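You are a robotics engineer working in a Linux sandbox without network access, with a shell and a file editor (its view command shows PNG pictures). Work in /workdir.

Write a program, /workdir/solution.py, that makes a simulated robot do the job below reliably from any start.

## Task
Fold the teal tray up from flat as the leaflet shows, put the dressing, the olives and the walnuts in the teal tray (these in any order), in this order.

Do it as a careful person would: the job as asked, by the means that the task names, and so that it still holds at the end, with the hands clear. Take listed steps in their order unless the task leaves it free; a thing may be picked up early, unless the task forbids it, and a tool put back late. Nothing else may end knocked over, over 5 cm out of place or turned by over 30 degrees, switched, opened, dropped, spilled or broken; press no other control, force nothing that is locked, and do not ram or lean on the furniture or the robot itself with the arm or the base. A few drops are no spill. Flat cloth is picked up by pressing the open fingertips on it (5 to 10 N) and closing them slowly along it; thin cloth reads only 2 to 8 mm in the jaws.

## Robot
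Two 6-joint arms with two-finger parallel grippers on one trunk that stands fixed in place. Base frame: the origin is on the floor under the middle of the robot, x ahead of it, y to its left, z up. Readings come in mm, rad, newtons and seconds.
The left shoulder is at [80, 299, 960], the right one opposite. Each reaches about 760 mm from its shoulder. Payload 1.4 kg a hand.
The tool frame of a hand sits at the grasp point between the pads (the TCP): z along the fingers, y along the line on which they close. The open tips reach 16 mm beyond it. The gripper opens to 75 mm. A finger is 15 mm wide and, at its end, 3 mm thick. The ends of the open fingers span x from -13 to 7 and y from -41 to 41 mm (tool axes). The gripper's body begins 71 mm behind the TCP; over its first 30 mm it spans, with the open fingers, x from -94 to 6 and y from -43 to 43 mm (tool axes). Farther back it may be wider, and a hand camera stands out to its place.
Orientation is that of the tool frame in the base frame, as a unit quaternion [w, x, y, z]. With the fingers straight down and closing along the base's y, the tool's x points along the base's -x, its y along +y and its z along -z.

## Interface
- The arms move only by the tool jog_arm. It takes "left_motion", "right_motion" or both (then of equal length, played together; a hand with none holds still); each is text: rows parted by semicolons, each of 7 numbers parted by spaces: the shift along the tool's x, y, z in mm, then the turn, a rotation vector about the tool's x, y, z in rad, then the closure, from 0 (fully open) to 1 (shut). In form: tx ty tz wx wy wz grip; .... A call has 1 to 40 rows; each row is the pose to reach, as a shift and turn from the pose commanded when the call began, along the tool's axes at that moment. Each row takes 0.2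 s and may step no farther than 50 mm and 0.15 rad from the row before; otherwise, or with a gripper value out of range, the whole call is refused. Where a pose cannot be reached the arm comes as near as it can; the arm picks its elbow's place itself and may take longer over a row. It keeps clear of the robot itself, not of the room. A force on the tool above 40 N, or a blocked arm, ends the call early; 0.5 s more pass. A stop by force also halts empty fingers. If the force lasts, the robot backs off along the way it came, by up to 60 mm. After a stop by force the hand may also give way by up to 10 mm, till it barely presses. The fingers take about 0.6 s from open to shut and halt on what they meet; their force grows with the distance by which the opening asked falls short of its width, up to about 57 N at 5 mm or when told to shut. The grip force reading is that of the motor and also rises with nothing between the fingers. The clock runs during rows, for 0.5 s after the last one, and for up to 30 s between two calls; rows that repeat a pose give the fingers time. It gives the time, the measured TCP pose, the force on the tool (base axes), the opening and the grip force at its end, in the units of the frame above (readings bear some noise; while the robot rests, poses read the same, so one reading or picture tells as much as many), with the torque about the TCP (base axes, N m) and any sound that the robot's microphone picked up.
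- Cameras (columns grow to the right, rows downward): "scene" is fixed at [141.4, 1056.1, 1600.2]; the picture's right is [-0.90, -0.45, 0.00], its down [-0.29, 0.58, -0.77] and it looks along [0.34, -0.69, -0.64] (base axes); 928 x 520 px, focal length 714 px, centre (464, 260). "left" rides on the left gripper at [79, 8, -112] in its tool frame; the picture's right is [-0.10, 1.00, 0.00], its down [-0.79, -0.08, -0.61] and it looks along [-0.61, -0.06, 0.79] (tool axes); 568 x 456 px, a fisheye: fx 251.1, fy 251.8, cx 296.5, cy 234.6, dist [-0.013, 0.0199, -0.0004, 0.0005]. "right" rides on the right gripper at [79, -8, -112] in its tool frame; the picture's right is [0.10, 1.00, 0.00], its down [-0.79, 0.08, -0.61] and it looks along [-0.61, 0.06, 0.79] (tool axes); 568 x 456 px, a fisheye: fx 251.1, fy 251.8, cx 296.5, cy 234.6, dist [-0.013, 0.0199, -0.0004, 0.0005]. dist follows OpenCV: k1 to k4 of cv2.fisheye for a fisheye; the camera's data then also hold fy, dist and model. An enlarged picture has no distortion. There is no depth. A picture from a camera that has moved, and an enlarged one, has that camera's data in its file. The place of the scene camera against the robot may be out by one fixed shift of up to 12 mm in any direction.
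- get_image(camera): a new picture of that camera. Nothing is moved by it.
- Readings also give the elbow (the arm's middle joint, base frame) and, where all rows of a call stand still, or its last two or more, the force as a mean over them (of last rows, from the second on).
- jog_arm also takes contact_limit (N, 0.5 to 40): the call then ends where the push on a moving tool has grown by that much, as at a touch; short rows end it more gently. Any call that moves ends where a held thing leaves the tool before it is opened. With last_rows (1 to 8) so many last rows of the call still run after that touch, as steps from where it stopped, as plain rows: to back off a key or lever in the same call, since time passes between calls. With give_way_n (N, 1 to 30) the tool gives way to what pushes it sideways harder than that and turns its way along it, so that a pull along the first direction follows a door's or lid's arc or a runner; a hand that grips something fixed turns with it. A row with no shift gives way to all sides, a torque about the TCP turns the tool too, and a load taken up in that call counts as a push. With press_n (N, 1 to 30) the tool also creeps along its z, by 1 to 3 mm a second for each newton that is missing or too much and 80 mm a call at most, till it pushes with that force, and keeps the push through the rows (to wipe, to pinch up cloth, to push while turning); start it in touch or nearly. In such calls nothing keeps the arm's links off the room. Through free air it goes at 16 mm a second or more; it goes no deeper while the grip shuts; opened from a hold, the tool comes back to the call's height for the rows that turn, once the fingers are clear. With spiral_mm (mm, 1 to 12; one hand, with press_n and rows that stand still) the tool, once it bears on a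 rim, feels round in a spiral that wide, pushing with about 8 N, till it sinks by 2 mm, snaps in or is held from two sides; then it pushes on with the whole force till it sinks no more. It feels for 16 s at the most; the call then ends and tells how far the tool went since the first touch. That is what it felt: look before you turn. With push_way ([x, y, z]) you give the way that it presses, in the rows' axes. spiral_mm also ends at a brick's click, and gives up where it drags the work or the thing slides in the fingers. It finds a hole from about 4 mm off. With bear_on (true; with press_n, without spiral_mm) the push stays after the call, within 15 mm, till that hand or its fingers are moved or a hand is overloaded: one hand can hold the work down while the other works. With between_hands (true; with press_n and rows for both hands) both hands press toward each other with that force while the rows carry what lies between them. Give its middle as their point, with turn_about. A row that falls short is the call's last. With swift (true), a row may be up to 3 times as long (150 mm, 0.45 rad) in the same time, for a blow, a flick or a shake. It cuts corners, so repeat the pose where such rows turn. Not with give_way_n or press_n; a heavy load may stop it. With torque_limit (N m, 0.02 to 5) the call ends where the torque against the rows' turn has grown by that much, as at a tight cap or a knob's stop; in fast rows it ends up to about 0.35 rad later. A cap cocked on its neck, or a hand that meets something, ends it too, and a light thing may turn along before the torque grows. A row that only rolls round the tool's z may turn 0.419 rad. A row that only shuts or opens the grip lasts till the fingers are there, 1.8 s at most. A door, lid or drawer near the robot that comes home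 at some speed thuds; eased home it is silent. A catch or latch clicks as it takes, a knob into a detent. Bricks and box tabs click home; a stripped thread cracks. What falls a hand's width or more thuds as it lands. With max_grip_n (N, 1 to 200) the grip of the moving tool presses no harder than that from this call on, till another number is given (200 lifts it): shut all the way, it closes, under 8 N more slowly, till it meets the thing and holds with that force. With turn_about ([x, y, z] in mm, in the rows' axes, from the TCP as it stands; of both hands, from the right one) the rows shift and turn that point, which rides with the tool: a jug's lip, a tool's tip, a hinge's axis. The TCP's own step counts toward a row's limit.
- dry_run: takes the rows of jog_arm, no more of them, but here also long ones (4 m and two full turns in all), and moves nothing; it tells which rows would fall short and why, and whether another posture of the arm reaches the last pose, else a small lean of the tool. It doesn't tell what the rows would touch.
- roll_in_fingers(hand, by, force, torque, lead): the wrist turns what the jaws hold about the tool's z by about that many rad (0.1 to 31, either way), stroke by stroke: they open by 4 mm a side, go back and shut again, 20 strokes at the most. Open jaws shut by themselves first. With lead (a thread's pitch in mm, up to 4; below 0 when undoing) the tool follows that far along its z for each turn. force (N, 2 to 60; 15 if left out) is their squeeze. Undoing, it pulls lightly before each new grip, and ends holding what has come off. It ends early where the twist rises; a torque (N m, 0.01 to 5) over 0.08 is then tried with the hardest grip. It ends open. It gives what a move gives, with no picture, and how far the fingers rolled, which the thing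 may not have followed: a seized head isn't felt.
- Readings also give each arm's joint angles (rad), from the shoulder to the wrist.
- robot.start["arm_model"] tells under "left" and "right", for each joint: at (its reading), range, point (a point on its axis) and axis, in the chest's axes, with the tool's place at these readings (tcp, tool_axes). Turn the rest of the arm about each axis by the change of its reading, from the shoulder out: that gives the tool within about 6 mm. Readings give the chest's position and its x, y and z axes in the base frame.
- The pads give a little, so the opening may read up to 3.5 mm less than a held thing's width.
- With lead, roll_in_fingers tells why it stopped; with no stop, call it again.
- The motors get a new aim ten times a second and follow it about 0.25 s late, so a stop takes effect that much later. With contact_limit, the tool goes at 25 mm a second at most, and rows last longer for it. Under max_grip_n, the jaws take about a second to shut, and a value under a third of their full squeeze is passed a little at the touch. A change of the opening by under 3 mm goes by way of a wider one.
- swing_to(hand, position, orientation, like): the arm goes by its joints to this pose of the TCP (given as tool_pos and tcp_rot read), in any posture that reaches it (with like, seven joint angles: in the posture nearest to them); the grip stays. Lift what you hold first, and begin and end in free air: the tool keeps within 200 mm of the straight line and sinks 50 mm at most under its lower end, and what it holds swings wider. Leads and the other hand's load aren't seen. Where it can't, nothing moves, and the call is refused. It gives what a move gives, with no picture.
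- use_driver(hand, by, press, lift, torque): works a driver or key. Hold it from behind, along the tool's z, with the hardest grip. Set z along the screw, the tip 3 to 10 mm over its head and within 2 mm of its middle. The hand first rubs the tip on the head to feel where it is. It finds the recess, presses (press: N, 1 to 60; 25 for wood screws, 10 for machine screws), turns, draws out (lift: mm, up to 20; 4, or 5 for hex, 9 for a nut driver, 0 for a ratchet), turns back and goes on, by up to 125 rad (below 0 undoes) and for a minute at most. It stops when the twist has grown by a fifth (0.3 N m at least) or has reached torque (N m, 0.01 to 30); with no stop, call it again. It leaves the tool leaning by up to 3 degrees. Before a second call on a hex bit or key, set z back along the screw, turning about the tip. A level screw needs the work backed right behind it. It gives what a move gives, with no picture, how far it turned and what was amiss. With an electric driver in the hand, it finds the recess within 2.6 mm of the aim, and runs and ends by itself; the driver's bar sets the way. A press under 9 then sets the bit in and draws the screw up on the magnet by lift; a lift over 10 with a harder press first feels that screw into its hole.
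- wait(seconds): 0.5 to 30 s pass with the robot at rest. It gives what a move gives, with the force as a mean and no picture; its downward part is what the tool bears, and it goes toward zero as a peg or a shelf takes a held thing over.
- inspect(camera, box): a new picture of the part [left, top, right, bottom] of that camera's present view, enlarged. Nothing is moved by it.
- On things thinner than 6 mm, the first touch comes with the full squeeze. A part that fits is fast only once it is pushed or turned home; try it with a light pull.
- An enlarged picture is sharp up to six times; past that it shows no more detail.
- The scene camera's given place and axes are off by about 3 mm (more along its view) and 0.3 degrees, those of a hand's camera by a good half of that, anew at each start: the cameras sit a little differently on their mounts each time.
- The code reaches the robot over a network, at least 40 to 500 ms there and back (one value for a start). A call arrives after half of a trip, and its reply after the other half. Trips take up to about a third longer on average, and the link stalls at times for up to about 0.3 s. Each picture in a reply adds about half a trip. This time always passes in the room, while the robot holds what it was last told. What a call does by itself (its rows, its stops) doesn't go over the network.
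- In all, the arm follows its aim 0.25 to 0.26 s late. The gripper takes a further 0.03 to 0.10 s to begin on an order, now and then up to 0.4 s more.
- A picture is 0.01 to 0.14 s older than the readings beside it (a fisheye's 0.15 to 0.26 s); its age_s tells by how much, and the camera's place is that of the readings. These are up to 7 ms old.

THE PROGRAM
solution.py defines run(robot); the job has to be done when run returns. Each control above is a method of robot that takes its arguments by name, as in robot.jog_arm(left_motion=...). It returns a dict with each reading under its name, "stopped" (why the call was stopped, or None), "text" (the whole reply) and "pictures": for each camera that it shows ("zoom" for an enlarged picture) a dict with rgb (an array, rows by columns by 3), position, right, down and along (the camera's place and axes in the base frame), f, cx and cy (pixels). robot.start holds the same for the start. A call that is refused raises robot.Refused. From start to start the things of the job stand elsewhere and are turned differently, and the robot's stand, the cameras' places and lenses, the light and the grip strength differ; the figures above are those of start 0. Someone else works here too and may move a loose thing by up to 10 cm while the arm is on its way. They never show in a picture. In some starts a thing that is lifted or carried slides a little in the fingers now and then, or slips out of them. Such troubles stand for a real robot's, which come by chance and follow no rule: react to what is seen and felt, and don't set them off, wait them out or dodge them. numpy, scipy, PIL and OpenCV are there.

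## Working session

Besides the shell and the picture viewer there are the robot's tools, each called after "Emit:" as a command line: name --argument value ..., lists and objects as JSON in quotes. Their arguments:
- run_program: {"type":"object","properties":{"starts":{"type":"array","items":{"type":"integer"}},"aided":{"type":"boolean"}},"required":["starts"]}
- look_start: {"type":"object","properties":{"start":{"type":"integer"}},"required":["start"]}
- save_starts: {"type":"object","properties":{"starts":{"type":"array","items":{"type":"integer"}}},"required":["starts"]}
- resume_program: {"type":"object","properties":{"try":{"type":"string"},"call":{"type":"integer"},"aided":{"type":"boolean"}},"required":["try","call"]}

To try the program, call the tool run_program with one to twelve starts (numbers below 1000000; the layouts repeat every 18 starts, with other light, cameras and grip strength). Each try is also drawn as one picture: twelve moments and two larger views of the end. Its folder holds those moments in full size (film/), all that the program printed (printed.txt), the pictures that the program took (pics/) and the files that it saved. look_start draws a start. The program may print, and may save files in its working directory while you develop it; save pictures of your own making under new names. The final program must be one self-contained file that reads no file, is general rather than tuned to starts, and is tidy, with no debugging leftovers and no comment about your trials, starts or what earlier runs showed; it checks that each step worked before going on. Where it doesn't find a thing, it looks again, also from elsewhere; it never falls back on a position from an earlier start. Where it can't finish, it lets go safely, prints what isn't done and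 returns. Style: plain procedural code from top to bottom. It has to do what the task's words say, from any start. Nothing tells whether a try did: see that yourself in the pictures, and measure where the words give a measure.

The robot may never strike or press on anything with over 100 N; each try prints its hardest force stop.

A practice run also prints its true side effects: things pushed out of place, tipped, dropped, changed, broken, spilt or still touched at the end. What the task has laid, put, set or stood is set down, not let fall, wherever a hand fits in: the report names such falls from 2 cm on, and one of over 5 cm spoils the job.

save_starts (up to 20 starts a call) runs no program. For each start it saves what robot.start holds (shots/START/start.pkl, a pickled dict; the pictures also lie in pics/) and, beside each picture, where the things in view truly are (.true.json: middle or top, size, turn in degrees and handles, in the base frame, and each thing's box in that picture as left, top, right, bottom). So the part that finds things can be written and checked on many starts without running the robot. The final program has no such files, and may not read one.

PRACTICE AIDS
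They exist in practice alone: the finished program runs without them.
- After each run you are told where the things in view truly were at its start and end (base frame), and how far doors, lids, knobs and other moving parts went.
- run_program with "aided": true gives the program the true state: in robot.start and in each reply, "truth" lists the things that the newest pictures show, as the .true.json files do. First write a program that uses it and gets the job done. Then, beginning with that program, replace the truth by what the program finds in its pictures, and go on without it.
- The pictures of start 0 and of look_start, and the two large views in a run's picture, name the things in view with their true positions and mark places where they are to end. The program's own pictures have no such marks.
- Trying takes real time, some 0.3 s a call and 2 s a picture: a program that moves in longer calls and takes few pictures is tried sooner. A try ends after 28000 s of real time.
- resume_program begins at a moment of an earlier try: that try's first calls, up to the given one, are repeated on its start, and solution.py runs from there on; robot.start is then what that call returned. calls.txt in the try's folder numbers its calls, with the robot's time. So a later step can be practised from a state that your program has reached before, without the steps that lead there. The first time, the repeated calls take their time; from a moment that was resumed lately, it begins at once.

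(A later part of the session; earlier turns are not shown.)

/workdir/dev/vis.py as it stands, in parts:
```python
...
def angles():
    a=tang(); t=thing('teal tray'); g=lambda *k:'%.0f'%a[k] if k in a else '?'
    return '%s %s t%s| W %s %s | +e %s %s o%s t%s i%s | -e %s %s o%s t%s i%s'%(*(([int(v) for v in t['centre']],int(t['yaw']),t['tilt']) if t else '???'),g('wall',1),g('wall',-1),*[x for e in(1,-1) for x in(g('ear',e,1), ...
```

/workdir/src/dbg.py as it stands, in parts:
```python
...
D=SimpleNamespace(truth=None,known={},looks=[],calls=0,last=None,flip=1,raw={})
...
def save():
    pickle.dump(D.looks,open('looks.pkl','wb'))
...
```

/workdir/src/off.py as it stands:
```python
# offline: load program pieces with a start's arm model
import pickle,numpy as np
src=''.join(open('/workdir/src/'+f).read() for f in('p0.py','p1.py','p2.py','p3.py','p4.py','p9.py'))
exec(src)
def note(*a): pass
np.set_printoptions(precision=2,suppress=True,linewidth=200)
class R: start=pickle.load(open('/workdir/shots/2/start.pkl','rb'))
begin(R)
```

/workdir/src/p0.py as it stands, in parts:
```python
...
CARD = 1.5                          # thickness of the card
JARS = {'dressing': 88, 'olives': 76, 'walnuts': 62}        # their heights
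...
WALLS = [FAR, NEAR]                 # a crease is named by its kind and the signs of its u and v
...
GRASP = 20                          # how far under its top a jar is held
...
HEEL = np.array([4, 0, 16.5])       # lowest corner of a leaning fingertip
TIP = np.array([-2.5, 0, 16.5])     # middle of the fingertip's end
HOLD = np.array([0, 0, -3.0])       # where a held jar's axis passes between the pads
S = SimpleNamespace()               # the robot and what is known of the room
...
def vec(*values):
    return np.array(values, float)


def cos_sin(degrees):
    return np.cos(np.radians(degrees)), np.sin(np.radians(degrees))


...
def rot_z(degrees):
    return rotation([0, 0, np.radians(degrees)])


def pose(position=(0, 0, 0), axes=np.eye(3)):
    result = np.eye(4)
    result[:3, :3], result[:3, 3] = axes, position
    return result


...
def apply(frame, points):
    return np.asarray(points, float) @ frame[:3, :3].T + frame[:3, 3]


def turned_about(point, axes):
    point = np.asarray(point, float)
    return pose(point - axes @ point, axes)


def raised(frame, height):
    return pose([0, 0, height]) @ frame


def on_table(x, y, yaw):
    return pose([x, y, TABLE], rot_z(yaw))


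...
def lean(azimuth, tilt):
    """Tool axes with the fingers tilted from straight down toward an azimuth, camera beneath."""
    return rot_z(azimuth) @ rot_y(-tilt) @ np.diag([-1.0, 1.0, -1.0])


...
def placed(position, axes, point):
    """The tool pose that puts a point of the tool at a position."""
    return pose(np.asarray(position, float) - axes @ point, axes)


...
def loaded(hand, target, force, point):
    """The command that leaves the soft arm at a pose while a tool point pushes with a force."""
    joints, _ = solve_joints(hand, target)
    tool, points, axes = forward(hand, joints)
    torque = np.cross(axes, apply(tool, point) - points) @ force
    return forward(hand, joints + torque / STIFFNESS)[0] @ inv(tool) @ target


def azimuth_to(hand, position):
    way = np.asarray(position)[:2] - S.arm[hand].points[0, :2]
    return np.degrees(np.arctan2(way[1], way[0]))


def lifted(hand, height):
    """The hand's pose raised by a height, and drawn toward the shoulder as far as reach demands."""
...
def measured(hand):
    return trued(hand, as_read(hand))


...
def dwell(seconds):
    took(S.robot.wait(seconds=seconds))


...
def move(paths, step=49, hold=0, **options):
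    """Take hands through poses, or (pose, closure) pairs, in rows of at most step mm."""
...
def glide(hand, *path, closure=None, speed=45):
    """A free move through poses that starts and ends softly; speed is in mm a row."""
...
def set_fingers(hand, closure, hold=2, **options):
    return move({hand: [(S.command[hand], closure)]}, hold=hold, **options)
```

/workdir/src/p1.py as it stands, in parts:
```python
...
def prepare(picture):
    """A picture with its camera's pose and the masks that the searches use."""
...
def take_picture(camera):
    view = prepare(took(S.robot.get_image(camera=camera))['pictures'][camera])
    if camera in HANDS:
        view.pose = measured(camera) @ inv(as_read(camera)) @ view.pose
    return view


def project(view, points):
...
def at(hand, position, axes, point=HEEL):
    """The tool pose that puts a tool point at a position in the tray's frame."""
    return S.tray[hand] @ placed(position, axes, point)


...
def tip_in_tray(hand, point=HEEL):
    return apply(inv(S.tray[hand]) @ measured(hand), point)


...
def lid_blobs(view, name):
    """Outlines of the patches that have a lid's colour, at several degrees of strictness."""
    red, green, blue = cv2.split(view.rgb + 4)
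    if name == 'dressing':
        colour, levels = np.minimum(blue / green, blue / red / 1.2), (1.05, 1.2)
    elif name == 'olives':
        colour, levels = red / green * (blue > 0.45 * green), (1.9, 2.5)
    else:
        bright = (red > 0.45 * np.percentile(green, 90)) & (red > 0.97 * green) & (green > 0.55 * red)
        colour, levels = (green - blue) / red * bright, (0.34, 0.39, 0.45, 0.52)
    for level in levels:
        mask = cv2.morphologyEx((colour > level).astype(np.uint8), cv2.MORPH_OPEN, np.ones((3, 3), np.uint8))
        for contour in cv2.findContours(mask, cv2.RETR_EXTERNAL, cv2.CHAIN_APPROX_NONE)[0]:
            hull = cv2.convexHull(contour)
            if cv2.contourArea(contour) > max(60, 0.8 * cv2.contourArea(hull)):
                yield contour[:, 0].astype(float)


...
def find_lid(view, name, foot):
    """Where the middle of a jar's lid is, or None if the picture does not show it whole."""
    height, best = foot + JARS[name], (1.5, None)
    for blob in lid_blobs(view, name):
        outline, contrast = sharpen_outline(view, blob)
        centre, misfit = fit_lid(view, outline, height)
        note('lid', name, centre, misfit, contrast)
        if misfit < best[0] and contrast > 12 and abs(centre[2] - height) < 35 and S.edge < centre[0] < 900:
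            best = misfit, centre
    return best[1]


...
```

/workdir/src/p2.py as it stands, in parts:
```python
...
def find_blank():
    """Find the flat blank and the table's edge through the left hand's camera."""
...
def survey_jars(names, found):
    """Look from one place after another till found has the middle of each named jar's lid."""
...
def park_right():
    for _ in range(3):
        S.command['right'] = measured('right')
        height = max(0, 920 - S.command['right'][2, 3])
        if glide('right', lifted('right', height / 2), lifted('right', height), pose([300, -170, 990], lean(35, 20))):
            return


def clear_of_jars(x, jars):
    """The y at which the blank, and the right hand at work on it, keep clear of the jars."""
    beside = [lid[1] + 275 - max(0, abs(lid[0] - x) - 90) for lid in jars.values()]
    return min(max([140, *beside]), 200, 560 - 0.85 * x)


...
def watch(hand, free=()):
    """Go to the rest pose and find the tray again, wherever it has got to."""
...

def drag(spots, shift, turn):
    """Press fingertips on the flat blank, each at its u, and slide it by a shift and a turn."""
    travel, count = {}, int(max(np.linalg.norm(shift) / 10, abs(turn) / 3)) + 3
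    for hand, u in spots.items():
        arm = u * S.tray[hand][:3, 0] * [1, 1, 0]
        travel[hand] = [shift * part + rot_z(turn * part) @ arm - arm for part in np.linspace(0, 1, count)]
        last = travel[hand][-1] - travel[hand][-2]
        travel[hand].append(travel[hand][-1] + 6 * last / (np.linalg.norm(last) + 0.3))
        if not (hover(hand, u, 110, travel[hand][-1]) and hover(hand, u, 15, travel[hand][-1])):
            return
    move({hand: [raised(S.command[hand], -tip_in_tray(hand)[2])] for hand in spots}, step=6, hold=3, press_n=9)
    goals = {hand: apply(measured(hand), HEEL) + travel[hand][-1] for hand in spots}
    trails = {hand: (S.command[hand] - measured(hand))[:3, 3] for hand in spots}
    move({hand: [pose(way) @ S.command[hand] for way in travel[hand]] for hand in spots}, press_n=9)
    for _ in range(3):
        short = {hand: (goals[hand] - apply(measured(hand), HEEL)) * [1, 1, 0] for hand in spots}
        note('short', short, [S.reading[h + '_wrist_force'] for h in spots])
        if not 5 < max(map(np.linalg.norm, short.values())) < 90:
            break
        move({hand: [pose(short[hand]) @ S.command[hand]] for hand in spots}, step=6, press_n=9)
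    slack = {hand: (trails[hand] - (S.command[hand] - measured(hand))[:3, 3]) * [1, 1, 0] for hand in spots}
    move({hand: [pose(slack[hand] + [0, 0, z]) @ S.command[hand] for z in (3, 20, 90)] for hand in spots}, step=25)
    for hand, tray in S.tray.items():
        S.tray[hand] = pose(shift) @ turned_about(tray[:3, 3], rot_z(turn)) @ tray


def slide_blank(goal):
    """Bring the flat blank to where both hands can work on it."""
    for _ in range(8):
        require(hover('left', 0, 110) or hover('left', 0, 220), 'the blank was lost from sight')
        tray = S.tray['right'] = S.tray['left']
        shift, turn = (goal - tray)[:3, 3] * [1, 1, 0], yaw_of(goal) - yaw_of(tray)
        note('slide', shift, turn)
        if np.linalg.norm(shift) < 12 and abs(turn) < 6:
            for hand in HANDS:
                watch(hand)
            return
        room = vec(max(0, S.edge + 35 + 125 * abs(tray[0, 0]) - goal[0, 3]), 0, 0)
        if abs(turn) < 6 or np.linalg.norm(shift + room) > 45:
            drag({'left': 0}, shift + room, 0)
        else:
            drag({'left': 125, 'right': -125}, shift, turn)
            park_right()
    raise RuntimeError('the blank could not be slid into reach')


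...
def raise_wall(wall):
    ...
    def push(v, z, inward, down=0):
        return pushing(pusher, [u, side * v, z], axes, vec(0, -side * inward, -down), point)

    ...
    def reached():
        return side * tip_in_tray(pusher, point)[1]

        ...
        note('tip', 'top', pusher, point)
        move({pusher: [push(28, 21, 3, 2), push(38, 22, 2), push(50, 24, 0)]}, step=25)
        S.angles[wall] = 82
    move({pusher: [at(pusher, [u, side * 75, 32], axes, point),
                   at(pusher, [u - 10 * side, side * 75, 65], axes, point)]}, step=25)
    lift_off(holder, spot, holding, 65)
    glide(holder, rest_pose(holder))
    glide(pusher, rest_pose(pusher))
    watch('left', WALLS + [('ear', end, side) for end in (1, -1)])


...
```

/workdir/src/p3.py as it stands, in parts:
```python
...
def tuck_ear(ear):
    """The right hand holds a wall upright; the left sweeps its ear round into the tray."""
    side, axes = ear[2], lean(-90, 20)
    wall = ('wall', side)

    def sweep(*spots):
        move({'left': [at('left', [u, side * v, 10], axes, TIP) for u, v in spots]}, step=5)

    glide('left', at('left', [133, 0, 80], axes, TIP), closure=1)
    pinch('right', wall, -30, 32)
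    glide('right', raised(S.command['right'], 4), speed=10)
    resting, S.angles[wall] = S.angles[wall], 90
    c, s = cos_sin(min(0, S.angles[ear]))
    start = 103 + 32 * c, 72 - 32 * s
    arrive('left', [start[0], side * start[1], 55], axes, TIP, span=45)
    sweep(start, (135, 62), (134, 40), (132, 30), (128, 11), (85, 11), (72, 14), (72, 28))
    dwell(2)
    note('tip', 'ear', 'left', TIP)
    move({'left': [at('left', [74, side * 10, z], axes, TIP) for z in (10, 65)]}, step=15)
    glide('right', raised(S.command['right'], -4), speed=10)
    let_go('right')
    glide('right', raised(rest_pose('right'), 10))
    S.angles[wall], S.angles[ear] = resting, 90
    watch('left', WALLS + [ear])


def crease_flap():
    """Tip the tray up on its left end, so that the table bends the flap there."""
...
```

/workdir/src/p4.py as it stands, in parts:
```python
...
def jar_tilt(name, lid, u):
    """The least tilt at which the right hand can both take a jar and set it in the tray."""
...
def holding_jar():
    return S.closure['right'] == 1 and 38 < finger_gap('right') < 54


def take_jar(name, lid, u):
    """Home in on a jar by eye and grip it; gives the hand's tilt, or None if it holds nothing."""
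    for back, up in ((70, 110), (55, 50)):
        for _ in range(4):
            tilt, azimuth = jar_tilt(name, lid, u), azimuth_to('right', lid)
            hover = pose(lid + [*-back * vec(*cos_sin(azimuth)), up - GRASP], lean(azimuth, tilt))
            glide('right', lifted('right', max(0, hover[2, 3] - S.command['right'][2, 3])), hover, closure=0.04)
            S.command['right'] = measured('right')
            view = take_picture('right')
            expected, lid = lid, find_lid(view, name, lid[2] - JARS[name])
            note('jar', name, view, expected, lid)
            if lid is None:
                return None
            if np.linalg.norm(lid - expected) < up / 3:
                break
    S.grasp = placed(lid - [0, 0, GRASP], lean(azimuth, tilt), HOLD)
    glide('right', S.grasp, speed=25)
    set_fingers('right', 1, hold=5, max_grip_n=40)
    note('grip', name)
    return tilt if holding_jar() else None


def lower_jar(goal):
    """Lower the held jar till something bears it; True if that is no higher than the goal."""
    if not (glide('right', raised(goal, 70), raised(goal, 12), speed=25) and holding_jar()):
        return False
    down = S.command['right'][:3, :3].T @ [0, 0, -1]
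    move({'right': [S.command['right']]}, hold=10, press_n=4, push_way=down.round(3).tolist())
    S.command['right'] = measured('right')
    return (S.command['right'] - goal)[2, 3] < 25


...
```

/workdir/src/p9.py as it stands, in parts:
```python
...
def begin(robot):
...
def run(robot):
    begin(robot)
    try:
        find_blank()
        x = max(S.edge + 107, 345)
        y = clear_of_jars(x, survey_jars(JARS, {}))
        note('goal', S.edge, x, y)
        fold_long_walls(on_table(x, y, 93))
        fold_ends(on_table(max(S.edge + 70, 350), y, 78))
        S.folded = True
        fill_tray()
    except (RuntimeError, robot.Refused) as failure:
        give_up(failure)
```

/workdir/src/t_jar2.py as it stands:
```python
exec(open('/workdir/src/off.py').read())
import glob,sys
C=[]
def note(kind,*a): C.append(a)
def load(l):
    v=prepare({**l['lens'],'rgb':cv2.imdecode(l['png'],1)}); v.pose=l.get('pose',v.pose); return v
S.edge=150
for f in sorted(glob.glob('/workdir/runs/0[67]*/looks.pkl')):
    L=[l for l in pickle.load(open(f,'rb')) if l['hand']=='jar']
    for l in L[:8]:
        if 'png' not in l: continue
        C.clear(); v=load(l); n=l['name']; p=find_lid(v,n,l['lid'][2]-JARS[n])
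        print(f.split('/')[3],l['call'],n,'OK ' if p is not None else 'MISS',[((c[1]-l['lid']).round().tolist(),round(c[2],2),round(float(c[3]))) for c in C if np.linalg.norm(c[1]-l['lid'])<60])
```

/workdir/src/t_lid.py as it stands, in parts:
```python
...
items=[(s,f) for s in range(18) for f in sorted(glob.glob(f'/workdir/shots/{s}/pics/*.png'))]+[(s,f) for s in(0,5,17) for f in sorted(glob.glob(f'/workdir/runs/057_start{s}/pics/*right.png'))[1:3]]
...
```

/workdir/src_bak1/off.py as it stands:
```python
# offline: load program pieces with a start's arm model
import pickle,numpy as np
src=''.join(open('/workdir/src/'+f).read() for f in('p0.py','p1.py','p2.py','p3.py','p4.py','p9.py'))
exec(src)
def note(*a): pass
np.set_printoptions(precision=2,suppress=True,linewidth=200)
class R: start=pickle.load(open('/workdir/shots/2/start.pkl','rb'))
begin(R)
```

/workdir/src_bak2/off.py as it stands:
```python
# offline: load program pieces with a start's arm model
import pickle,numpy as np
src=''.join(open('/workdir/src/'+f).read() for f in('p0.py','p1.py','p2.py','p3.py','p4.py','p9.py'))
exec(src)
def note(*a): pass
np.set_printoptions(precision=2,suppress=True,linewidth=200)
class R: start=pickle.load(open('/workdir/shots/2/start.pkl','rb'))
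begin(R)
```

```bash
cd /workdir/src; cat > t_jar3.py <<'EOF'
exec(open('/workdir/src/off.py').read())
def load(l):
    v=prepare({**l['lens'],'rgb':cv2.imdecode(l['png'],1)}); v.pose=l.get('pose',v.pose); return v
ims=[]
for run,call in (('073_start17',438),('065_start5',426),('065_start0',453),('073_start17',436)):
    l=[l for l in pickle.load(open('/workdir/runs/%s/looks.pkl'%run,'rb')) if l['hand']=='jar' and l['call']==call][0]
    v=load(l); p=project(v,l['lid']).round().astype(int)
    red,green,blue=cv2.split(v.rgb+4)
    print(run,call,p,[v.rgb[p[1]+d,p[0]].round().tolist() for d in range(-60,31,10)])
    m=(red/green*(blue>0.45*green)>1.9)
    m2=(red/green>2.2)
    sl=np.s_[p[1]-100:p[1]+60,p[0]-80:p[0]+80]
    ims.append(np.vstack([cv2.resize(x,None,fx=2,fy=2) for x in (v.lens['rgb'][sl][...,::-1],np.dstack([m[sl]*255]*3).astype(np.uint8),np.dstack([m2[sl]*255]*3).astype(np.uint8))]))
cv2.imwrite('/tmp/v.png',np.hstack(ims))
EOF
python3 t_jar3.py
```

```text
073_start17 438 [292 227] [[49.0, 46.0, 12.0], [40.0, 36.0, 10.0], [52.0, 45.0, 9.0], [38.0, 17.0, 2.0], [88.0, 26.0, 13.0], [48.0, 6.0, 0.0], [55.0, 11.0, 2.0], [122.0, 30.0, 17.0], [182.0, 163.0, 124.0], [181.0, 160.0, 122.0]]
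065_start5 426 [289 210] [[36.0, 30.0, 5.0], [47.0, 37.0, 5.0], [41.0, 32.0, 2.0], [16.0, 6.0, 0.0], [64.0, 19.0, 6.0], [135.0, 57.0, 42.0], [163.0, 42.0, 24.0], [160.0, 56.0, 34.0], [162.0, 138.0, 99.0], [186.0, 162.0, 123.0]]
065_start0 453 [292 212] [[41.0, 32.0, 6.0], [50.0, 42.0, 8.0], [42.0, 31.0, 11.0], [31.0, 15.0, 2.0], [67.0, 15.0, 4.0], [86.0, 24.0, 13.0], [165.0, 52.0, 35.0], [168.0, 57.0, 38.0], [180.0, 137.0, 48.0], [90.0, 78.0, 55.0]]
073_start17 436 [294 182] [[104.0, 72.0, 39.0], [45.0, 36.0, 9.0], [37.0, 32.0, 8.0], [50.0, 46.0, 13.0], [44.0, 20.0, 2.0], [107.0, 29.0, 14.0], [138.0, 32.0, 19.0], [164.0, 41.0, 26.0], [183.0, 148.0, 114.0], [172.0, 155.0, 117.0]]
```

View /tmp/v.png

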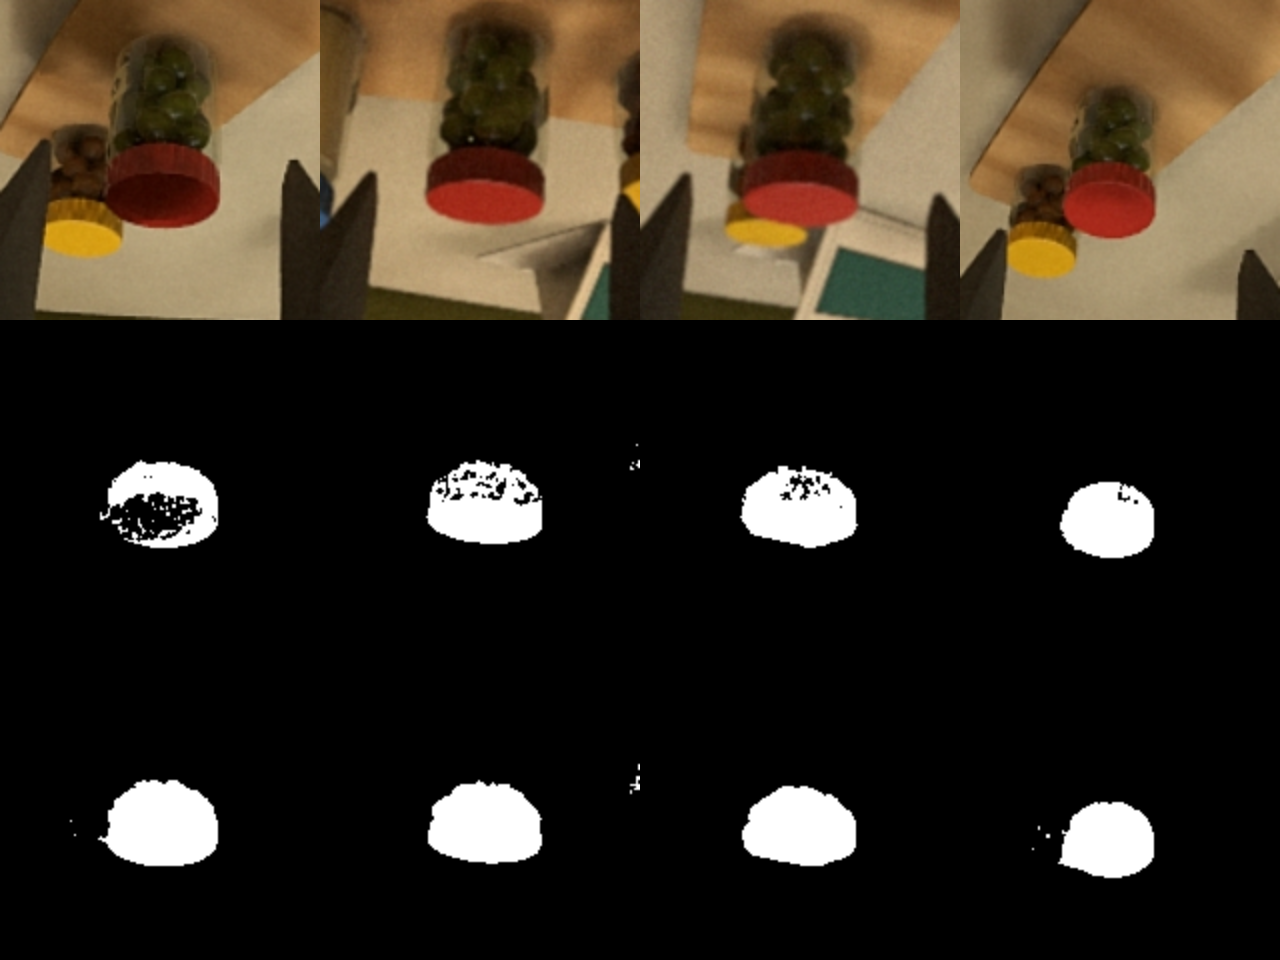

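```bash
cd /workdir; for d in runs/073_*; do echo "== $d"; grep -A12 -e "   80 [lr]" $d/log.txt | grep -e " 80 [lr]" -e " top " -e STEP -e "look l.*e[+-]" | cut -c1-210; done
```

```text
== runs/073_start1
128 232s    80 l [ 56. -41.  27.] c [ 55. -19.  27.] F [ 1. -5.  0.] g 0.0 
133 246s    top l [ 53. -14.  12.] c [62. 10.  6.] F [-1. -3.  7.] g 0.0 
140 257s    look l 161 0.97  d2 [69. -1. 83.] [1. 1.] w-=98/95 w+=23/24 e+-=-37/-38 e--=0/-38
140 257s STEP ('wall', -1) est W 98 23 |-37 0 o0 t0 i0 |0 0 o0 t0 i0 TRUE (348 147 y96 t0) W 95 24 |-38 0 o0 t1 i-0 |-38 0 o0 t1 i-0
148 273s    80 r [-57.  38.  31.] c [-55.  24.  41.] F [-1.  4.  0.] g 0.0 
151 286s    top r [-55.  15.  16.] c [-67.  19.   6.] F [-2.  2.  7.] g 0.0 
158 297s    look l 130 0.96  d2 [69. -0. 85.] [1. 1.] w-=98/95 w+=89/89 e++=-12/-13 e-+=0/-13
158 297s STEP ('wall', 1) est W 98 89 |-37 -12 o0 t0 i0 |0 0 o0 t0 i0 TRUE (348 148 y96 t0) W 95 89 |-38 -13 o0 t1 i-0 |-38 -13 o0 t1 i-0
173 323s    look l 136 0.96  d4 [66.  1. 84.] [2. 1.] w-=97/95 w+=89/89 e++=-12/-13 e+-=-38/-38 e-+=0/-13 e--=0/-38
== runs/073_start14
88 180s    80 l [ 55. -35.  26.] c [ 56. -17.  27.] F [ 1. -6. -2.] g 0.0 
91 192s    top l [ 54. -28.  11.] c [62. -2.  6.] F [ 1. -4.  6.] g 0.0 
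98 204s    look l 157 0.97  d4 [72. -2. 86.] [-0. -1.] w-=86/84 w+=24/24 e+-=1/-1 e--=0/-1
98 204s STEP ('wall', -1) est W 86 24 |1 0 o0 t0 i0 |0 0 o0 t0 i0 TRUE (348 141 y97 t0) W 84 24
106 222s    80 r [-57.  38.  34.] c [-55.  23.  43.] F [-2.  5.  0.] g 0.0 
109 236s    top r [-55.  17.  17.] c [-66.  20.   7.] F [-2.  4.  9.] g 0.0 
116 248s    look l 131 0.96  d3 [72. -1. 85.] [-0. -1.] w-=87/84 w+=89/89 e++=-12/-13 e-+=0/-13
116 248s STEP ('wall', 1) est W 87 89 |1 -12 o0 t0 i0 |0 0 o0 t0 i0 TRUE (348 141 y97 t0) W 84 89 |-1 -13 o0 t1 i-0 |-1 -13 o0 t0 i-0
== runs/073_start17
140 233s    80 l [ 55. -39.  27.] c [ 56. -18.  27.] F [ 2. -5.  0.] g 0.0 
144 246s    top l [ 52. -26.  14.] c [62.  5.  6.] F [ 1. -3.  9.] g 0.0 
151 256s    look l 154 0.97  d1 [71. -0. 84.] [-0. -1.] w-=87/86 w+=25/24 e+-=1/-0 e--=0/-0
151 256s STEP ('wall', -1) est W 87 25 |1 0 o0 t0 i0 |0 0 o0 t0 i0 TRUE (367 134 y97 t0) W 86 24
159 271s    80 r [-58.  37.  33.] c [-56.  24.  43.] F [-1.  5.  0.] g 0.0 
162 283s    top r [-56.  17.  15.] c [-66.  20.   5.] F [-2.  2.  8.] g 0.0 
169 293s    look l 127 0.97  d2 [72. -0. 84.] [-0. -2.] w-=88/86 w+=88/88 e++=-11/-11 e-+=0/-11
169 293s STEP ('wall', 1) est W 88 88 |1 -11 o0 t0 i0 |0 0 o0 t0 i0 TRUE (368 132 y97 t0) W 86 88 |-0 -11 o0 t1 i-0 |-0 -11 o0 t1 i-0
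184 318s    look l 134 0.97  d7 [73. -2. 88.] [-1. -1.] w-=87/86 w+=88/87 e++=-9/-11 e+-=-0/-0 e-+=-10/-11 e--=0/-0
== runs/073_start6
88 148s    80 l [ 53. -39.  26.] c [ 55. -19.  25.] F [ 1. -6. -0.] g 0.0 
91 160s    top l [ 52. -27.  13.] c [61. -1.  4.] F [ 1. -5.  8.] g 0.0 
98 170s    look l 100 0.97  d2 [69.  2. 84.] [0. 3.] w-=88/85 w+=23/23 e+-=-2/-1 e--=0/-1
98 170s STEP ('wall', -1) est W 88 23 |-2 0 o0 t0 i0 |0 0 o0 t0 i0 TRUE (399 154 y97 t0) W 85 23
106 185s    80 r [-56.  35.  36.] c [-55.  22.  44.] F [ 2.  2. -2.] g 0.0 
109 197s    top r [-56.  15.  19.] c [-65.  19.   8.] F [-1.  1.  6.] g 0.0 
116 207s    look l 77 0.97  d2 [67. -3. 85.] [-0.  3.] w-=88/85 w+=87/86 e++=-6/-6 e-+=0/-6
116 207s STEP ('wall', 1) est W 88 87 |-2 -6 o0 t0 i0 |0 0 o0 t0 i0 TRUE (399 154 y98 t0) W 85 86
131 232s    look l 112 0.97  d6 [71. -3. 87.] [2. 3.] w-=88/85 w+=89/86 e++=-7/-6 e+-=0/-1 e-+=0/-6 e--=0/-1
== runs/073_start7
91 170s    80 l [ 54. -38.  27.] c [ 55. -17.  26.] F [ 0. -5.  3.] g 0.0 
95 184s    top l [ 51. -26.  13.] c [61.  5.  4.] F [ 1. -5. 10.] g 0.0 
102 195s    look l 154 0.97  d4 [73. -0. 83.] [-1.  3.] w-=89/87 w+=21/21 e+-=-9/-9 e--=0/-9
102 195s STEP ('wall', -1) est W 89 21 |-9 0 o0 t0 i0 |0 0 o0 t0 i0 TRUE (349 144 y97 t0) W 87 21 |-9 0 o0 t1 i-0 |-9 0 o0 t1 i-0
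110 211s    80 r [-56.  35.  35.] c [-54.  23.  43.] F [-1.  4.  1.] g 0.0 
113 224s    top r [-56.  14.  19.] c [-65.  19.   9.] F [-1.  3.  5.] g 0.0 
120 235s    look l 138 0.96  d1 [68. -1. 88.] [-1.  3.] w-=90/87 w+=87/87 e++=-9/-9 e-+=-11/-9
120 235s STEP ('wall', 1) est W 90 87 |-9 -9 o0 t0 i0 |0 -11 o0 t0 i0 TRUE (349 144 y97 t0) W 87 87 |-9 -9 o0 t1 i-0 |-9 -9 o0 t1 i-0
137 264s    look l 146 0.97  d7 [74. -5. 90.] [1. 2.] w-=90/87 w+=87/87 e++=-9/-9 e+-=-9/-9 e-+=-11/-9 e--=0/-9
== runs/073_start9
```

```bash
cd /workdir; for d in runs/073_*; do echo "== $d"; grep -e slide -e short -e '  !' $d/log.txt | grep -v "out of reach" | sed -e 's/array//g' | cut -c1-220 | head -24; done
```

```text
== runs/073_start1
5 8s slide [-35.  56.  -0.] -37.172343694076346 (381 89 y130 t0) W -0 -0
11 18s short {'left': ([-30.,  34.,   0.])} [[2.3, -4.6, 11.8]] (378 105 y130 t0) W 0 0
12 20s short {'left': ([-14.,   4.,   0.])} [[2.7, -4.8, 13.9]] (368 127 y130 t0) W 0 0
13 22s   ! ['stopped in row 2 (left hand): the force on the tool passed its limit at 40 N (the readings are from after the stop); the commanded pose is now the mea']
13 22s short {'left': ([-21.,  10.,  -0.])} [[-0.5, -1.0, 2.7]] (370 128 y130 t0) W 0 0
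17 27s slide [-21.  15.  -0.] -36.913172292670396 (367 130 y130 t0) W 0 0
27 46s short {'left': ([15.,  0., -0.]), 'right': ([-47., -18.,  -0.])} [[-3.7, -0.2, 3.8], [7.0, -1.7, 15.3]] (363 151 y111 t0) W 0 0
28 48s short {'left': ([-1., -1.,  0.]), 'right': ([  1., -10.,   0.])} [[-4.7, 1.1, 6.5], [7.2, 0.7, 14.2]] (347 150 y98 t0) W 0 0
29 50s short {'left': ([-2., -0.,  0.]), 'right': ([ 3., -8., -0.])} [[-0.9, 0.5, 9.6], [5.1, 4.4, 11.4]] (346 149 y98 t0) W 0 0
34 59s slide [ 2. -3. -0.] -3.9472972479237 (344 147 y97 t0) W 0 0
== runs/073_start14
5 10s slide [-30. 142.   0.] -9.48296359465786 (371 -4 y104 t0) W -0 -0
11 24s short {'left': ([-31.,  38.,   0.])} [[0.8, -5.4, 13.1]] (375 70 y104 t0) W 0 0
12 26s short {'left': ([-15.,  -1.,   0.])} [[2.2, -5.4, 14.4]] (366 98 y104 t0) W 0 0
13 28s short {'left': ([-7., -7.,  0.])} [[4.5, -3.1, 13.6]] (361 103 y104 t0) W 0 0
19 37s slide [-15.  36.   0.] -9.66614421657134 (357 104 y105 t0) W 0 0
29 57s short {'left': ([-0., 11.,  0.]), 'right': ([-16.,   6.,  -0.])} [[0.2, -3.9, 11.0], [1.7, -2.6, 9.7]] (352 132 y98 t0) W 0 0
30 59s short {'left': ([-2.,  3.,  0.]), 'right': ([-7., -3., -0.])} [[-1.4, -4.5, 9.4], [4.3, -1.9, 12.4]] (348 139 y96 t0) W 0 0
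31 60s short {'left': ([-2.,  1.,  0.]), 'right': ([-4., -4., -0.])} [[0.0, -3.1, 11.5], [6.5, -1.4, 12.1]] (347 141 y96 t0) W 0 0
36 70s slide [-4. -2.  0.] -0.4636411442543391 (347 141 y95 t0) W 0 0
299 666s   ! ['heard: click']
363 823s   ! ['heard: click']
383 869s   ! ['stopped in row 9 (right hand): the held thing left the tool; the commanded pose is now the measured one']
== runs/073_start17
7 11s slide [-79. 114.   0.] -50.41596100805222 (442 24 y144 t0) W -0 -0
13 21s short {'left': ([-36.,  36.,   0.])} [[0.7, -5.5, 14.3]] (433 83 y143 t0) W 0 0
14 24s short {'left': ([-10.,  -6.,   0.])} [[3.4, -4.6, 12.9]] (416 114 y143 t0) W 0 0
15 25s short {'left': ([-6., -5.,  0.])} [[5.6, -3.0, 12.9]] (414 116 y143 t0) W 0 0
19 30s slide [-45.  20.   0.] -49.1803123960851 (410 117 y143 t0) W 0 0
29 48s short {'left': ([21.,  1.,  0.]), 'right': ([-67., -28.,   0.])} [[-4.3, -0.2, 6.9], [8.1, -2.1, 16.2]] (394 150 y119 t0) W 0 0
30 52s short {'left': ([-0., -6., -0.]), 'right': ([ -1., -17.,   0.])} [[-4.8, 1.5, 6.5], [8.0, 0.2, 18.2]] (371 150 y101 t0) W 0 0
31 53s short {'left': ([-2., -3., -0.]), 'right': ([  6., -12.,  -0.])} [[-1.8, 2.2, 10.7], [5.9, 4.4, 15.5]] (368 148 y99 t0) W 0 0
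33 55s   ! ['stopped in row 4 (right hand): the force on the tool passed its limit at 46 N (the readings are from after the stop); the commanded pose is now the me']
36 62s slide [ -3. -14.   0.] -3.7294081147459366 (366 149 y97 t0) W 0 0
42 70s short {'left': ([ -3., -13.,  -0.])} [[-0.8, 3.9, 9.0]] (366 146 y97 t0) W 0 0
43 71s short {'left': ([-1., -0., -0.])} [[-0.2, 3.4, 7.7]] (364 137 y97 t0) W 0 0
46 74s slide [-1. -2.  0.] -3.7807003070864766 (364 136 y97 t0) W 0 0
333 627s   ! ['heard: click']
404 777s   ! ['heard: click']
== runs/073_start6
5 7s slide [-92.  -0.  -0.] -39.29573960357595 (499 143 y133 t0) W -0 -0
11 17s short {'left': ([-51.,  10.,  -0.])} [[2.6, 1.3, 17.0]] (475 136 y133 t0) W 0 0
12 19s short {'left': ([-9., 11.,  0.])} [[6.6, 0.0, 14.9]] (443 134 y135 t0) W 0 0
13 21s short {'left': ([1., 6., 0.])} [[6.7, -3.2, 13.1]] (435 135 y135 t0) W 0 0
17 25s slide [-26.   8.  -0.] -41.171728766471546 (432 137 y135 t0) W 0 0
27 43s short {'left': ([ 9., -1., -0.]), 'right': ([-58., -23.,   0.])} [[-1.8, -1.0, 1.2], [6.4, -1.5, 14.5]] (426 155 y115 t0) W 0 0
28 46s short {'left': ([ 0., -1.,  0.]), 'right': ([ -5., -13.,   0.])} [[-4.5, 0.7, 7.8], [6.8, -0.1, 15.6]] (402 153 y102 t0) W 0 0
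29 47s short {'left': ([-0., -0.,  0.]), 'right': ([  2., -10.,   0.])} [[-3.3, 2.1, 11.9], [6.9, 3.3, 14.9]] (399 152 y100 t0) W 0 0
34 56s slide [ 9. -6. -0.] -5.419524439443151 (397 151 y99 t0) W 0 0
291 553s   ! ['heard: click']
366 704s   ! ['heard: click']
== runs/073_start7
5 8s slide [15. 12. -0.] 52.91686314837513 (329 133 y44 t0) W -0 -0
15 29s short {'left': ([-54.,  13.,   0.]), 'right': ([14., -2.,  0.])} [[4.6, -1.7, 13.3], [-4.7, -0.8, 7.1]] (357 139 y73 t0) W 0 -0
16 32s short {'left': ([-18.,   3.,   0.]), 'right': ([-3., -5.,  0.])} [[7.7, -4.6, 15.0], [-4.4, 0.7, 9.5]] (349 145 y84 t0) W 0 -0
17 34s short {'left': ([-2.,  1.,  0.]), 'right': ([-5., -7.,  0.])} [[6.7, -3.1, 13.8], [-1.0, 2.7, 12.1]] (344 146 y87 t0) W 0 -0
19 36s   ! ['stopped in row 3 (left hand): the force on the tool passed its limit at 56 N (the readings are from after the stop); the commanded pose is now the mea']
22 43s slide [ 2.  0. -0.] 8.656038175004326 (341 144 y88 t0) W 0 0
32 60s short {'left': ([-20.,   1.,  -0.]), 'right': ([16.,  1., -0.])} [[1.7, -1.3, 13.7], [-4.7, -0.9, 6.4]] (344 144 y89 t0) W 0 0
33 61s short {'left': ([-15.,   2.,  -0.]), 'right': ([-1.,  0., -0.])} [[3.7, 0.4, 10.9], [-4.5, -1.1, 5.7]] (349 144 y93 t0) W 0 0
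34 63s short {'left': ([-7.,  1.,  0.]), 'right': ([-2., -1., -0.])} [[5.1, -0.9, 9.0], [-3.1, 0.2, 9.6]] (348 145 y94 t0) W 0 0
39 72s slide [-3. -2. -0.] 1.2480719012349653 (346 145 y95 t0) W 0 0
299 608s   ! ['heard: click']
== runs/073_start9
5 8s slide [-19.  60.  -0.] 10.640463644139757 (440 118 y82 t0) W -0 -0
11 18s short {'left': ([-21.,  26.,   0.])} [[2.3, -5.9, 11.0]] (441 145 y82 t0) W 0 0
12 20s short {'left': ([-12.,  -2.,   0.])} [[2.6, -4.6, 10.6]] (435 165 y83 t0) W 0 0
13 21s short {'left': ([-7., -6.,  0.])} [[4.9, -3.4, 10.0]] (431 169 y83 t0) W 0 0
17 26s slide [-7. 12. -0.] 10.101674137070745 (429 169 y83 t0) W 0 0
27 43s short {'left': ([-29.,   8.,   0.]), 'right': ([12., 12., -0.])} [[4.2, -1.9, 11.3], [-6.2, -4.5, 7.6]] (430 173 y84 t0) W 0 0
28 45s short {'left': ([-14.,  -2.,   0.]), 'right': ([ 1., -0., -0.])} [[3.0, -3.4, 12.1], [-5.9, -6.8, 8.8]] (428 184 y90 t0) W 0 0
29 46s short {'left': ([-4., -3.,  0.]), 'right': ([-2., -2., -0.])} [[4.7, -0.4, 10.6], [-3.7, -3.9, 9.7]] (426 186 y92 t0) W 0 0
33 55s slide [-4. -7. -0.] 0.25842566199654016 (425 186 y93 t0) W 0 0
```

```bash
cd /workdir; sed -n '/^37[0-9] /,/^41[0-9] /p' runs/073_start14/log.txt | cut -c1-220; ls runs/073_start14; sed -n '10,20p' runs/073_start1/calls.txt | cut -c1-500; sed -n '16,21p' runs/073_start7/calls.txt | cut -c1-700
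```

```text
371 839s    look l 206 0.97  d4 [68.  2. 89.] [-0. -0.] w-=92/91 w+=90/90 o+=90/89
371 839s STEP ('outer', 1) est W 92 90 |86 84 o90 t90 i90 |85 84 o89 t90 i90 TRUE (356 141 y78 t0) W 91 90 |90 90 o89 t88 i91 |89 89 o89 t88 i90
376 853s survey {'dressing': array([  7.,  15., -23.]), 'olives': array([  9.,  15., -23.]), 'walnuts': array([  9.,  18., -18.])}
376 853s mark walnuts (356 141 y78 t0) W 90 90 |90 90 o89 t88 i91 |89 89 o89 t88 i90
378 857s    jar walnuts true [ 360. -418.  814.] seen-prior [ -2. -21.  12.] seen-true [ 7. -3. -6.]
380 860s    jar walnuts true [ 360. -418.  814.] seen-prior [-5.  0.  4.] seen-true [ 2. -3. -2.]
382 866s   grip walnuts tcp [ 363. -422.  790.] c [ 364. -421.  790.] F [ 1. -0. -0.] g 46.7 ([361.0, -416.0, 783.0], 0, array([-544., -121.,   43.]))
383 869s   ! ['stopped in row 9 (right hand): the held thing left the tool; the commanded pose is now the measured one']
383 869s   grip walnuts tcp [ 363. -423.  909.] c [ 363. -423.  909.] F [-0.  0.  0.] g 12.2 ([364.0, -415.0, 783.0], 0, array([-542., -123.,   43.]))
383 869s   grip walnuts tcp [ 363. -423.  909.] c [ 363. -423.  909.] F [-0.  0.  0.] g 12.2 ([364.0, -415.0, 783.0], 0, array([-542., -123.,   43.]))
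386 874s    look r 0 0.00 BAD d0 [-570. -102.  247.] [2. 3.] 
387 874s   grip walnuts tcp [ 363. -423. 1009.] c [ 363. -423. 1009.] F [-1.  0. -2.] g 61.6 ([364.0, -415.0, 783.0], 0, array([-542., -123.,   43.]))
389 878s survey {'dressing': array([  6.,  17., -24.]), 'olives': array([  9.,  17., -24.]), 'walnuts': array([-2., -4., -9.])}
389 878s mark walnuts (356 141 y78 t0) W 90 90 |90 90 o89 t88 i91 |89 89 o89 t88 i90
391 882s    jar walnuts true [ 364. -415.  814.] seen-prior [7. 1. 2.] seen-true [ 5. -2. -7.]
393 886s    jar walnuts true [ 364. -415.  814.] seen-prior [-2.  1.  4.] seen-true [ 3. -2. -2.]
395 892s   grip walnuts tcp [ 368. -417.  788.] c [ 368. -417.  789.] F [-0.  0.  0.] g 46.7 ([365.0, -411.0, 783.0], 0, array([-538., -124.,   43.]))
398 902s   grip walnuts tcp [344.  80. 897.] c [343.  82. 897.] F [-2. -2. -1.] g 46.7 ([342.0, 67.0, 888.0], 2, array([-75.,  -2., 148.]))
399 902s    look r 137 0.89  d6 [-67.  -6. 135.] [2. 3.] 
401 910s   grip walnuts tcp [360. 213. 783.] c [360. 213. 783.] F [-2. -4.  3.] g 46.7 ([360.0, 199.0, 773.0], 0, array([58.,  8., 33.]))
404 915s    look r 10 0.84 BAD d87 [154.  18. 118.] [2. 3.] 
405 915s   grip walnuts tcp [361. 214. 881.] c [361. 214. 881.] F [1. 2. 0.] g 61.9 ([354.0, 200.0, 773.0], 0, array([56.,  7., 33.]))
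407 921s survey {'dressing': array([-3.,  5., -3.]), 'olives': array([ 3.,  2., -5.]), 'walnuts': array([-2., 11.,  6.])}
407 921s mark olives (351 144 y80 t0) W 90 89 |89 90 o89 t88 i91 |89 89 o89 t88 i90
409 925s    jar olives true [ 394. -341.  828.] seen-prior [ 2. -1. -1.] seen-true [ 5.  2. -6.]
411 928s    jar olives true [ 394. -341.  828.] seen-prior [ 0. -1.  3.] seen-true [ 5.  1. -3.]
calls.txt
film
film.png
log.txt
looks.pkl
pics
printed.txt
solution.py
state_116.pkl
state_117.pkl
state_133.pkl
state_160.pkl
state_189.pkl
state_19.pkl
state_190.pkl
state_204.pkl
state_232.pkl
state_255.pkl
state_256.pkl
state_272.pkl
state_307.pkl
state_308.pkl
state_322.pkl
state_341.pkl
state_36.pkl
state_371.pkl
state_376.pkl
state_389.pkl
state_407.pkl
state_425.pkl
state_5.pkl
state_60.pkl
state_80.pkl
state_98.pkl
10 15.4 s jog_arm
11 18.2 s jog_arm
12 20.5 s jog_arm
13 21.6 s jog_arm
14 23.2 s jog_arm
15 25.0 s jog_arm
16 26.9 s jog_arm
17 27.1 s get_image
18 29.7 s jog_arm
19 29.9 s get_image
20 32.5 s jog_arm
16 31.9 s jog_arm
17 33.5 s jog_arm
18 34.7 s jog_arm
19 36.0 s jog_arm
20 40.0 s jog_arm
21 42.6 s jog_arm
```

```bash
cd /workdir/src; cp -r /workdir/src /workdir/src_bak3; python3 - <<'EOF'
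import re
def sub(f,a,b):
    s=open(f).read(); assert s.count(a)==1,(f,a,s.count(a)); open(f,'w').write(s.replace(a,b))
# C
sub('p1.py',"colour, levels = red / green * (blue > 0.45 * green), (1.9, 2.5)","colour, levels = red / green * (blue + 5 > 0.45 * green), (1.9, 2.3, 2.7)")
sub('p1.py',"contrast > 12","contrast > 10")
s=open('p4.py').read()
a=s.index('def take_jar'); b=s.index('def lower_jar')
s=s[:a]+'''def sight_jar(name, lid, u, back, up):
    """Home in on a jar from behind and above it; gives where its lid is, or None if that is not seen."""
    for _ in range(4):
        tilt, azimuth = jar_tilt(name, lid, u), azimuth_to('right', lid)
        hover = pose(lid + [*-back * vec(*cos_sin(azimuth)), up - GRASP], lean(azimuth, tilt))
        glide('right', lifted('right', max(0, hover[2, 3] - S.command['right'][2, 3])), hover, closure=0.04)
        S.command['right'] = measured('right')
        view = take_picture('right')
        expected, lid = lid, find_lid(view, name, lid[2] - JARS[name])
        note('jar', name, view, expected, lid)
        if lid is None or np.linalg.norm(lid - expected) < up / 3:
            break
    return lid


def take_jar(name, lid, u):
    """Grip a jar; gives the hand's tilt, or None if it holds nothing."""
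    roughly = sight_jar(name, lid, u, 70, 110)
    if roughly is None:
        return None
    for back, up in ((55, 50), (70, 80)):
        lid = sight_jar(name, roughly, u, back, up)
        if lid is not None:
            tilt = jar_tilt(name, lid, u)
            S.grasp = placed(lid - [0, 0, GRASP], lean(azimuth_to('right', lid), tilt), HOLD)
            glide('right', S.grasp, speed=25)
            set_fingers('right', 1, hold=5, max_grip_n=40)
            note('grip', name)
            return tilt if holding_jar() else None
    return None


'''+s[b:]
open('p4.py','w').write(s)
# A
sub('p2.py','''        v = 24
        for _ in range(3):
            if reached() < 25:
                break
            v -= min(reached() - 20, 10)
            move({pusher: [push(v, 21, 4.5, 3)]}, step=4, hold=1)
        move({pusher: [push(v, min(21, 0.47 * (46 - reached())), 4.5, 6)]}, step=2, hold=1)
''','''        v, z = 24, 21
        for _ in range(7):
            past, height = 46 - reached(), tip_in_tray(pusher, point)[2]
            note('tip', 'over', pusher, point)
            if height < 0.68 * past:
                break
            if past < 19:
                v -= min(23 - past, 7)
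            else:
                z = max(z - min(height - 0.58 * past, 8), 5)
            move({pusher: [push(v, z, 4.5, 3 if z == 21 else 6)]}, step=2, hold=1)
''')
sub('p2.py','''    watch('left', WALLS + [('ear', end, side) for end in (1, -1)])
''','''    watch('left', WALLS + [('ear', 1, side)])
    S.angles['ear', -1, side] = S.angles['ear', 1, side]        # the floor bends both ears back alike
''')
# B
sub('p3.py','''    side, axes = ear[2], lean(-90, 20)
    wall = ('wall', side)

    def sweep(*spots):
        move({'left': [at('left', [u, side * v, 10], axes, TIP) for u, v in spots]}, step=5)

''','''    side = ear[2]
    wall, axes = ('wall', side), lean(-90, 15 - 5 * side)
''')
sub('p3.py','''    sweep(start, (135, 62), (134, 40), (132, 30), (128, 11), (85, 11), (72, 14), (72, 28))
    dwell(2)
''','''    way = start, (135, 62), (134, 40), (132, 30), (128, 11), (85, 11), (72, 14), (72, 28)
    swept = move({'left': [at('left', [u, side * v, 10], axes, TIP) for u, v in way]}, step=5)
    dwell(2)
''')
sub('p3.py','''    S.angles[wall], S.angles[ear] = resting, 90
    watch('left', WALLS + [ear])
''','''    S.angles[wall], S.angles[ear] = resting, 90
    watch('left', WALLS + [ear])
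    if not swept:
        S.angles[ear] = min(S.angles[ear], 45)
''')
sub('p9.py','max(S.edge + 70, 350)','max(S.edge + 70, 360)')
# D
s=open('p2.py').read()
a=s.index('def drag'); b=s.index('def slide_blank')
s=s[:a]+'''def drag(spots, shift, turn):
    """Press fingertips on the flat blank, each at its u, and slide it by a shift and a turn."""
    ways, pulls, touch = {}, {}, {}
    parts = np.linspace(0, 1, int(max(np.linalg.norm(shift) / 10, abs(turn) / 3)) + 3)

    def pressing(hand, way, pull, down=12):
        return loaded(hand, pose(way) @ touch[hand], pull - vec(0, 0, down), HEEL)

    for hand, u in spots.items():
        arm = u * S.tray[hand][:3, 0] * [1, 1, 0]
        ways[hand] = np.array([shift * part + rot_z(turn * part) @ arm - arm for part in parts])
        steps = np.gradient(ways[hand], axis=0)
        pulls[hand] = 4.5 * steps / (np.linalg.norm(steps, axis=1, keepdims=True) + 0.2)
        if not (hover(hand, u, 110, ways[hand][-1]) and hover(hand, u, 15, ways[hand][-1])):
            return
        touch[hand] = raised(S.command[hand], CARD - tip_in_tray(hand)[2])
    move({hand: [pressing(hand, 0, 0, down) for down in (0, 4, 8, 12)] for hand in spots}, step=6)
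    note('short', {h: apply(touch[h], HEEL) - apply(measured(h), HEEL) for h in spots}, [S.reading[h + '_wrist_force'] for h in spots])
    move({hand: [pressing(hand, *row) for row in zip(ways[hand], pulls[hand])] for hand in spots}, step=12, press_n=9)
    aims = {hand: ways[hand][-1] for hand in spots}
    for _ in range(3):
        done = {hand: (apply(measured(hand), HEEL) - apply(touch[hand], HEEL)) * [1, 1, 0] for hand in spots}
        short = {hand: ways[hand][-1] - done[hand] for hand in spots}
        note('short', short, [S.reading[h + '_wrist_force'] for h in spots])
        if not 6 < max(map(np.linalg.norm, short.values())) < 90:
            break
        aims = {hand: aims[hand] + short[hand] for hand in spots}
        move({hand: [pressing(hand, aims[hand], pulls[hand][-1])] for hand in spots}, step=5, press_n=9)
    move({hand: [placed(apply(measured(hand), HEEL) + [0, 0, z], touch[hand][:3, :3], HEEL) for z in (8, 25, 90)]
          for hand in spots}, step=20)
    for hand, tray in S.tray.items():
        S.tray[hand] = pose(shift) @ turned_about(tray[:3, 3], rot_z(turn)) @ tray


'''+s[b:]
open('p2.py','w').write(s)
EOF
python3 t_jar2.py 2>&1 | grep -c OK;  python3 t_jar2.py 2>&1 | grep MISS; python3 t_lid.py 2>&1 | tail -12 | cut -c1-250
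cat > /tmp/x.py <<'EOF'

def run(robot):
    D.truth=robot.start.get('truth')
    begin(robot)
    try:
        find_blank()
        x = max(S.edge + 107, 345)
        y = clear_of_jars(x, survey_jars(JARS, {}))
        note('goal', S.edge, x, y)
        slide_blank(on_table(x, y, 93))
    finally: save()
EOF
./mk.sh p0.py p1.py p2.py p3.py p4.py p9.py dbg.py /tmp/x.py
```

```text
54
Traceback (most recent call last):
  File "/workdir/src/t_lid.py", line 14, in <module>
    C.clear(); p=find_lid(v,n); T=np.r_[LAY[s][n]['centre'][:2],752+JARS[n]]; e=v.pose[:3,3]
                 ~~~~~~~~^^^^^
TypeError: find_lid() missing 1 required positional argument: 'foot'
```

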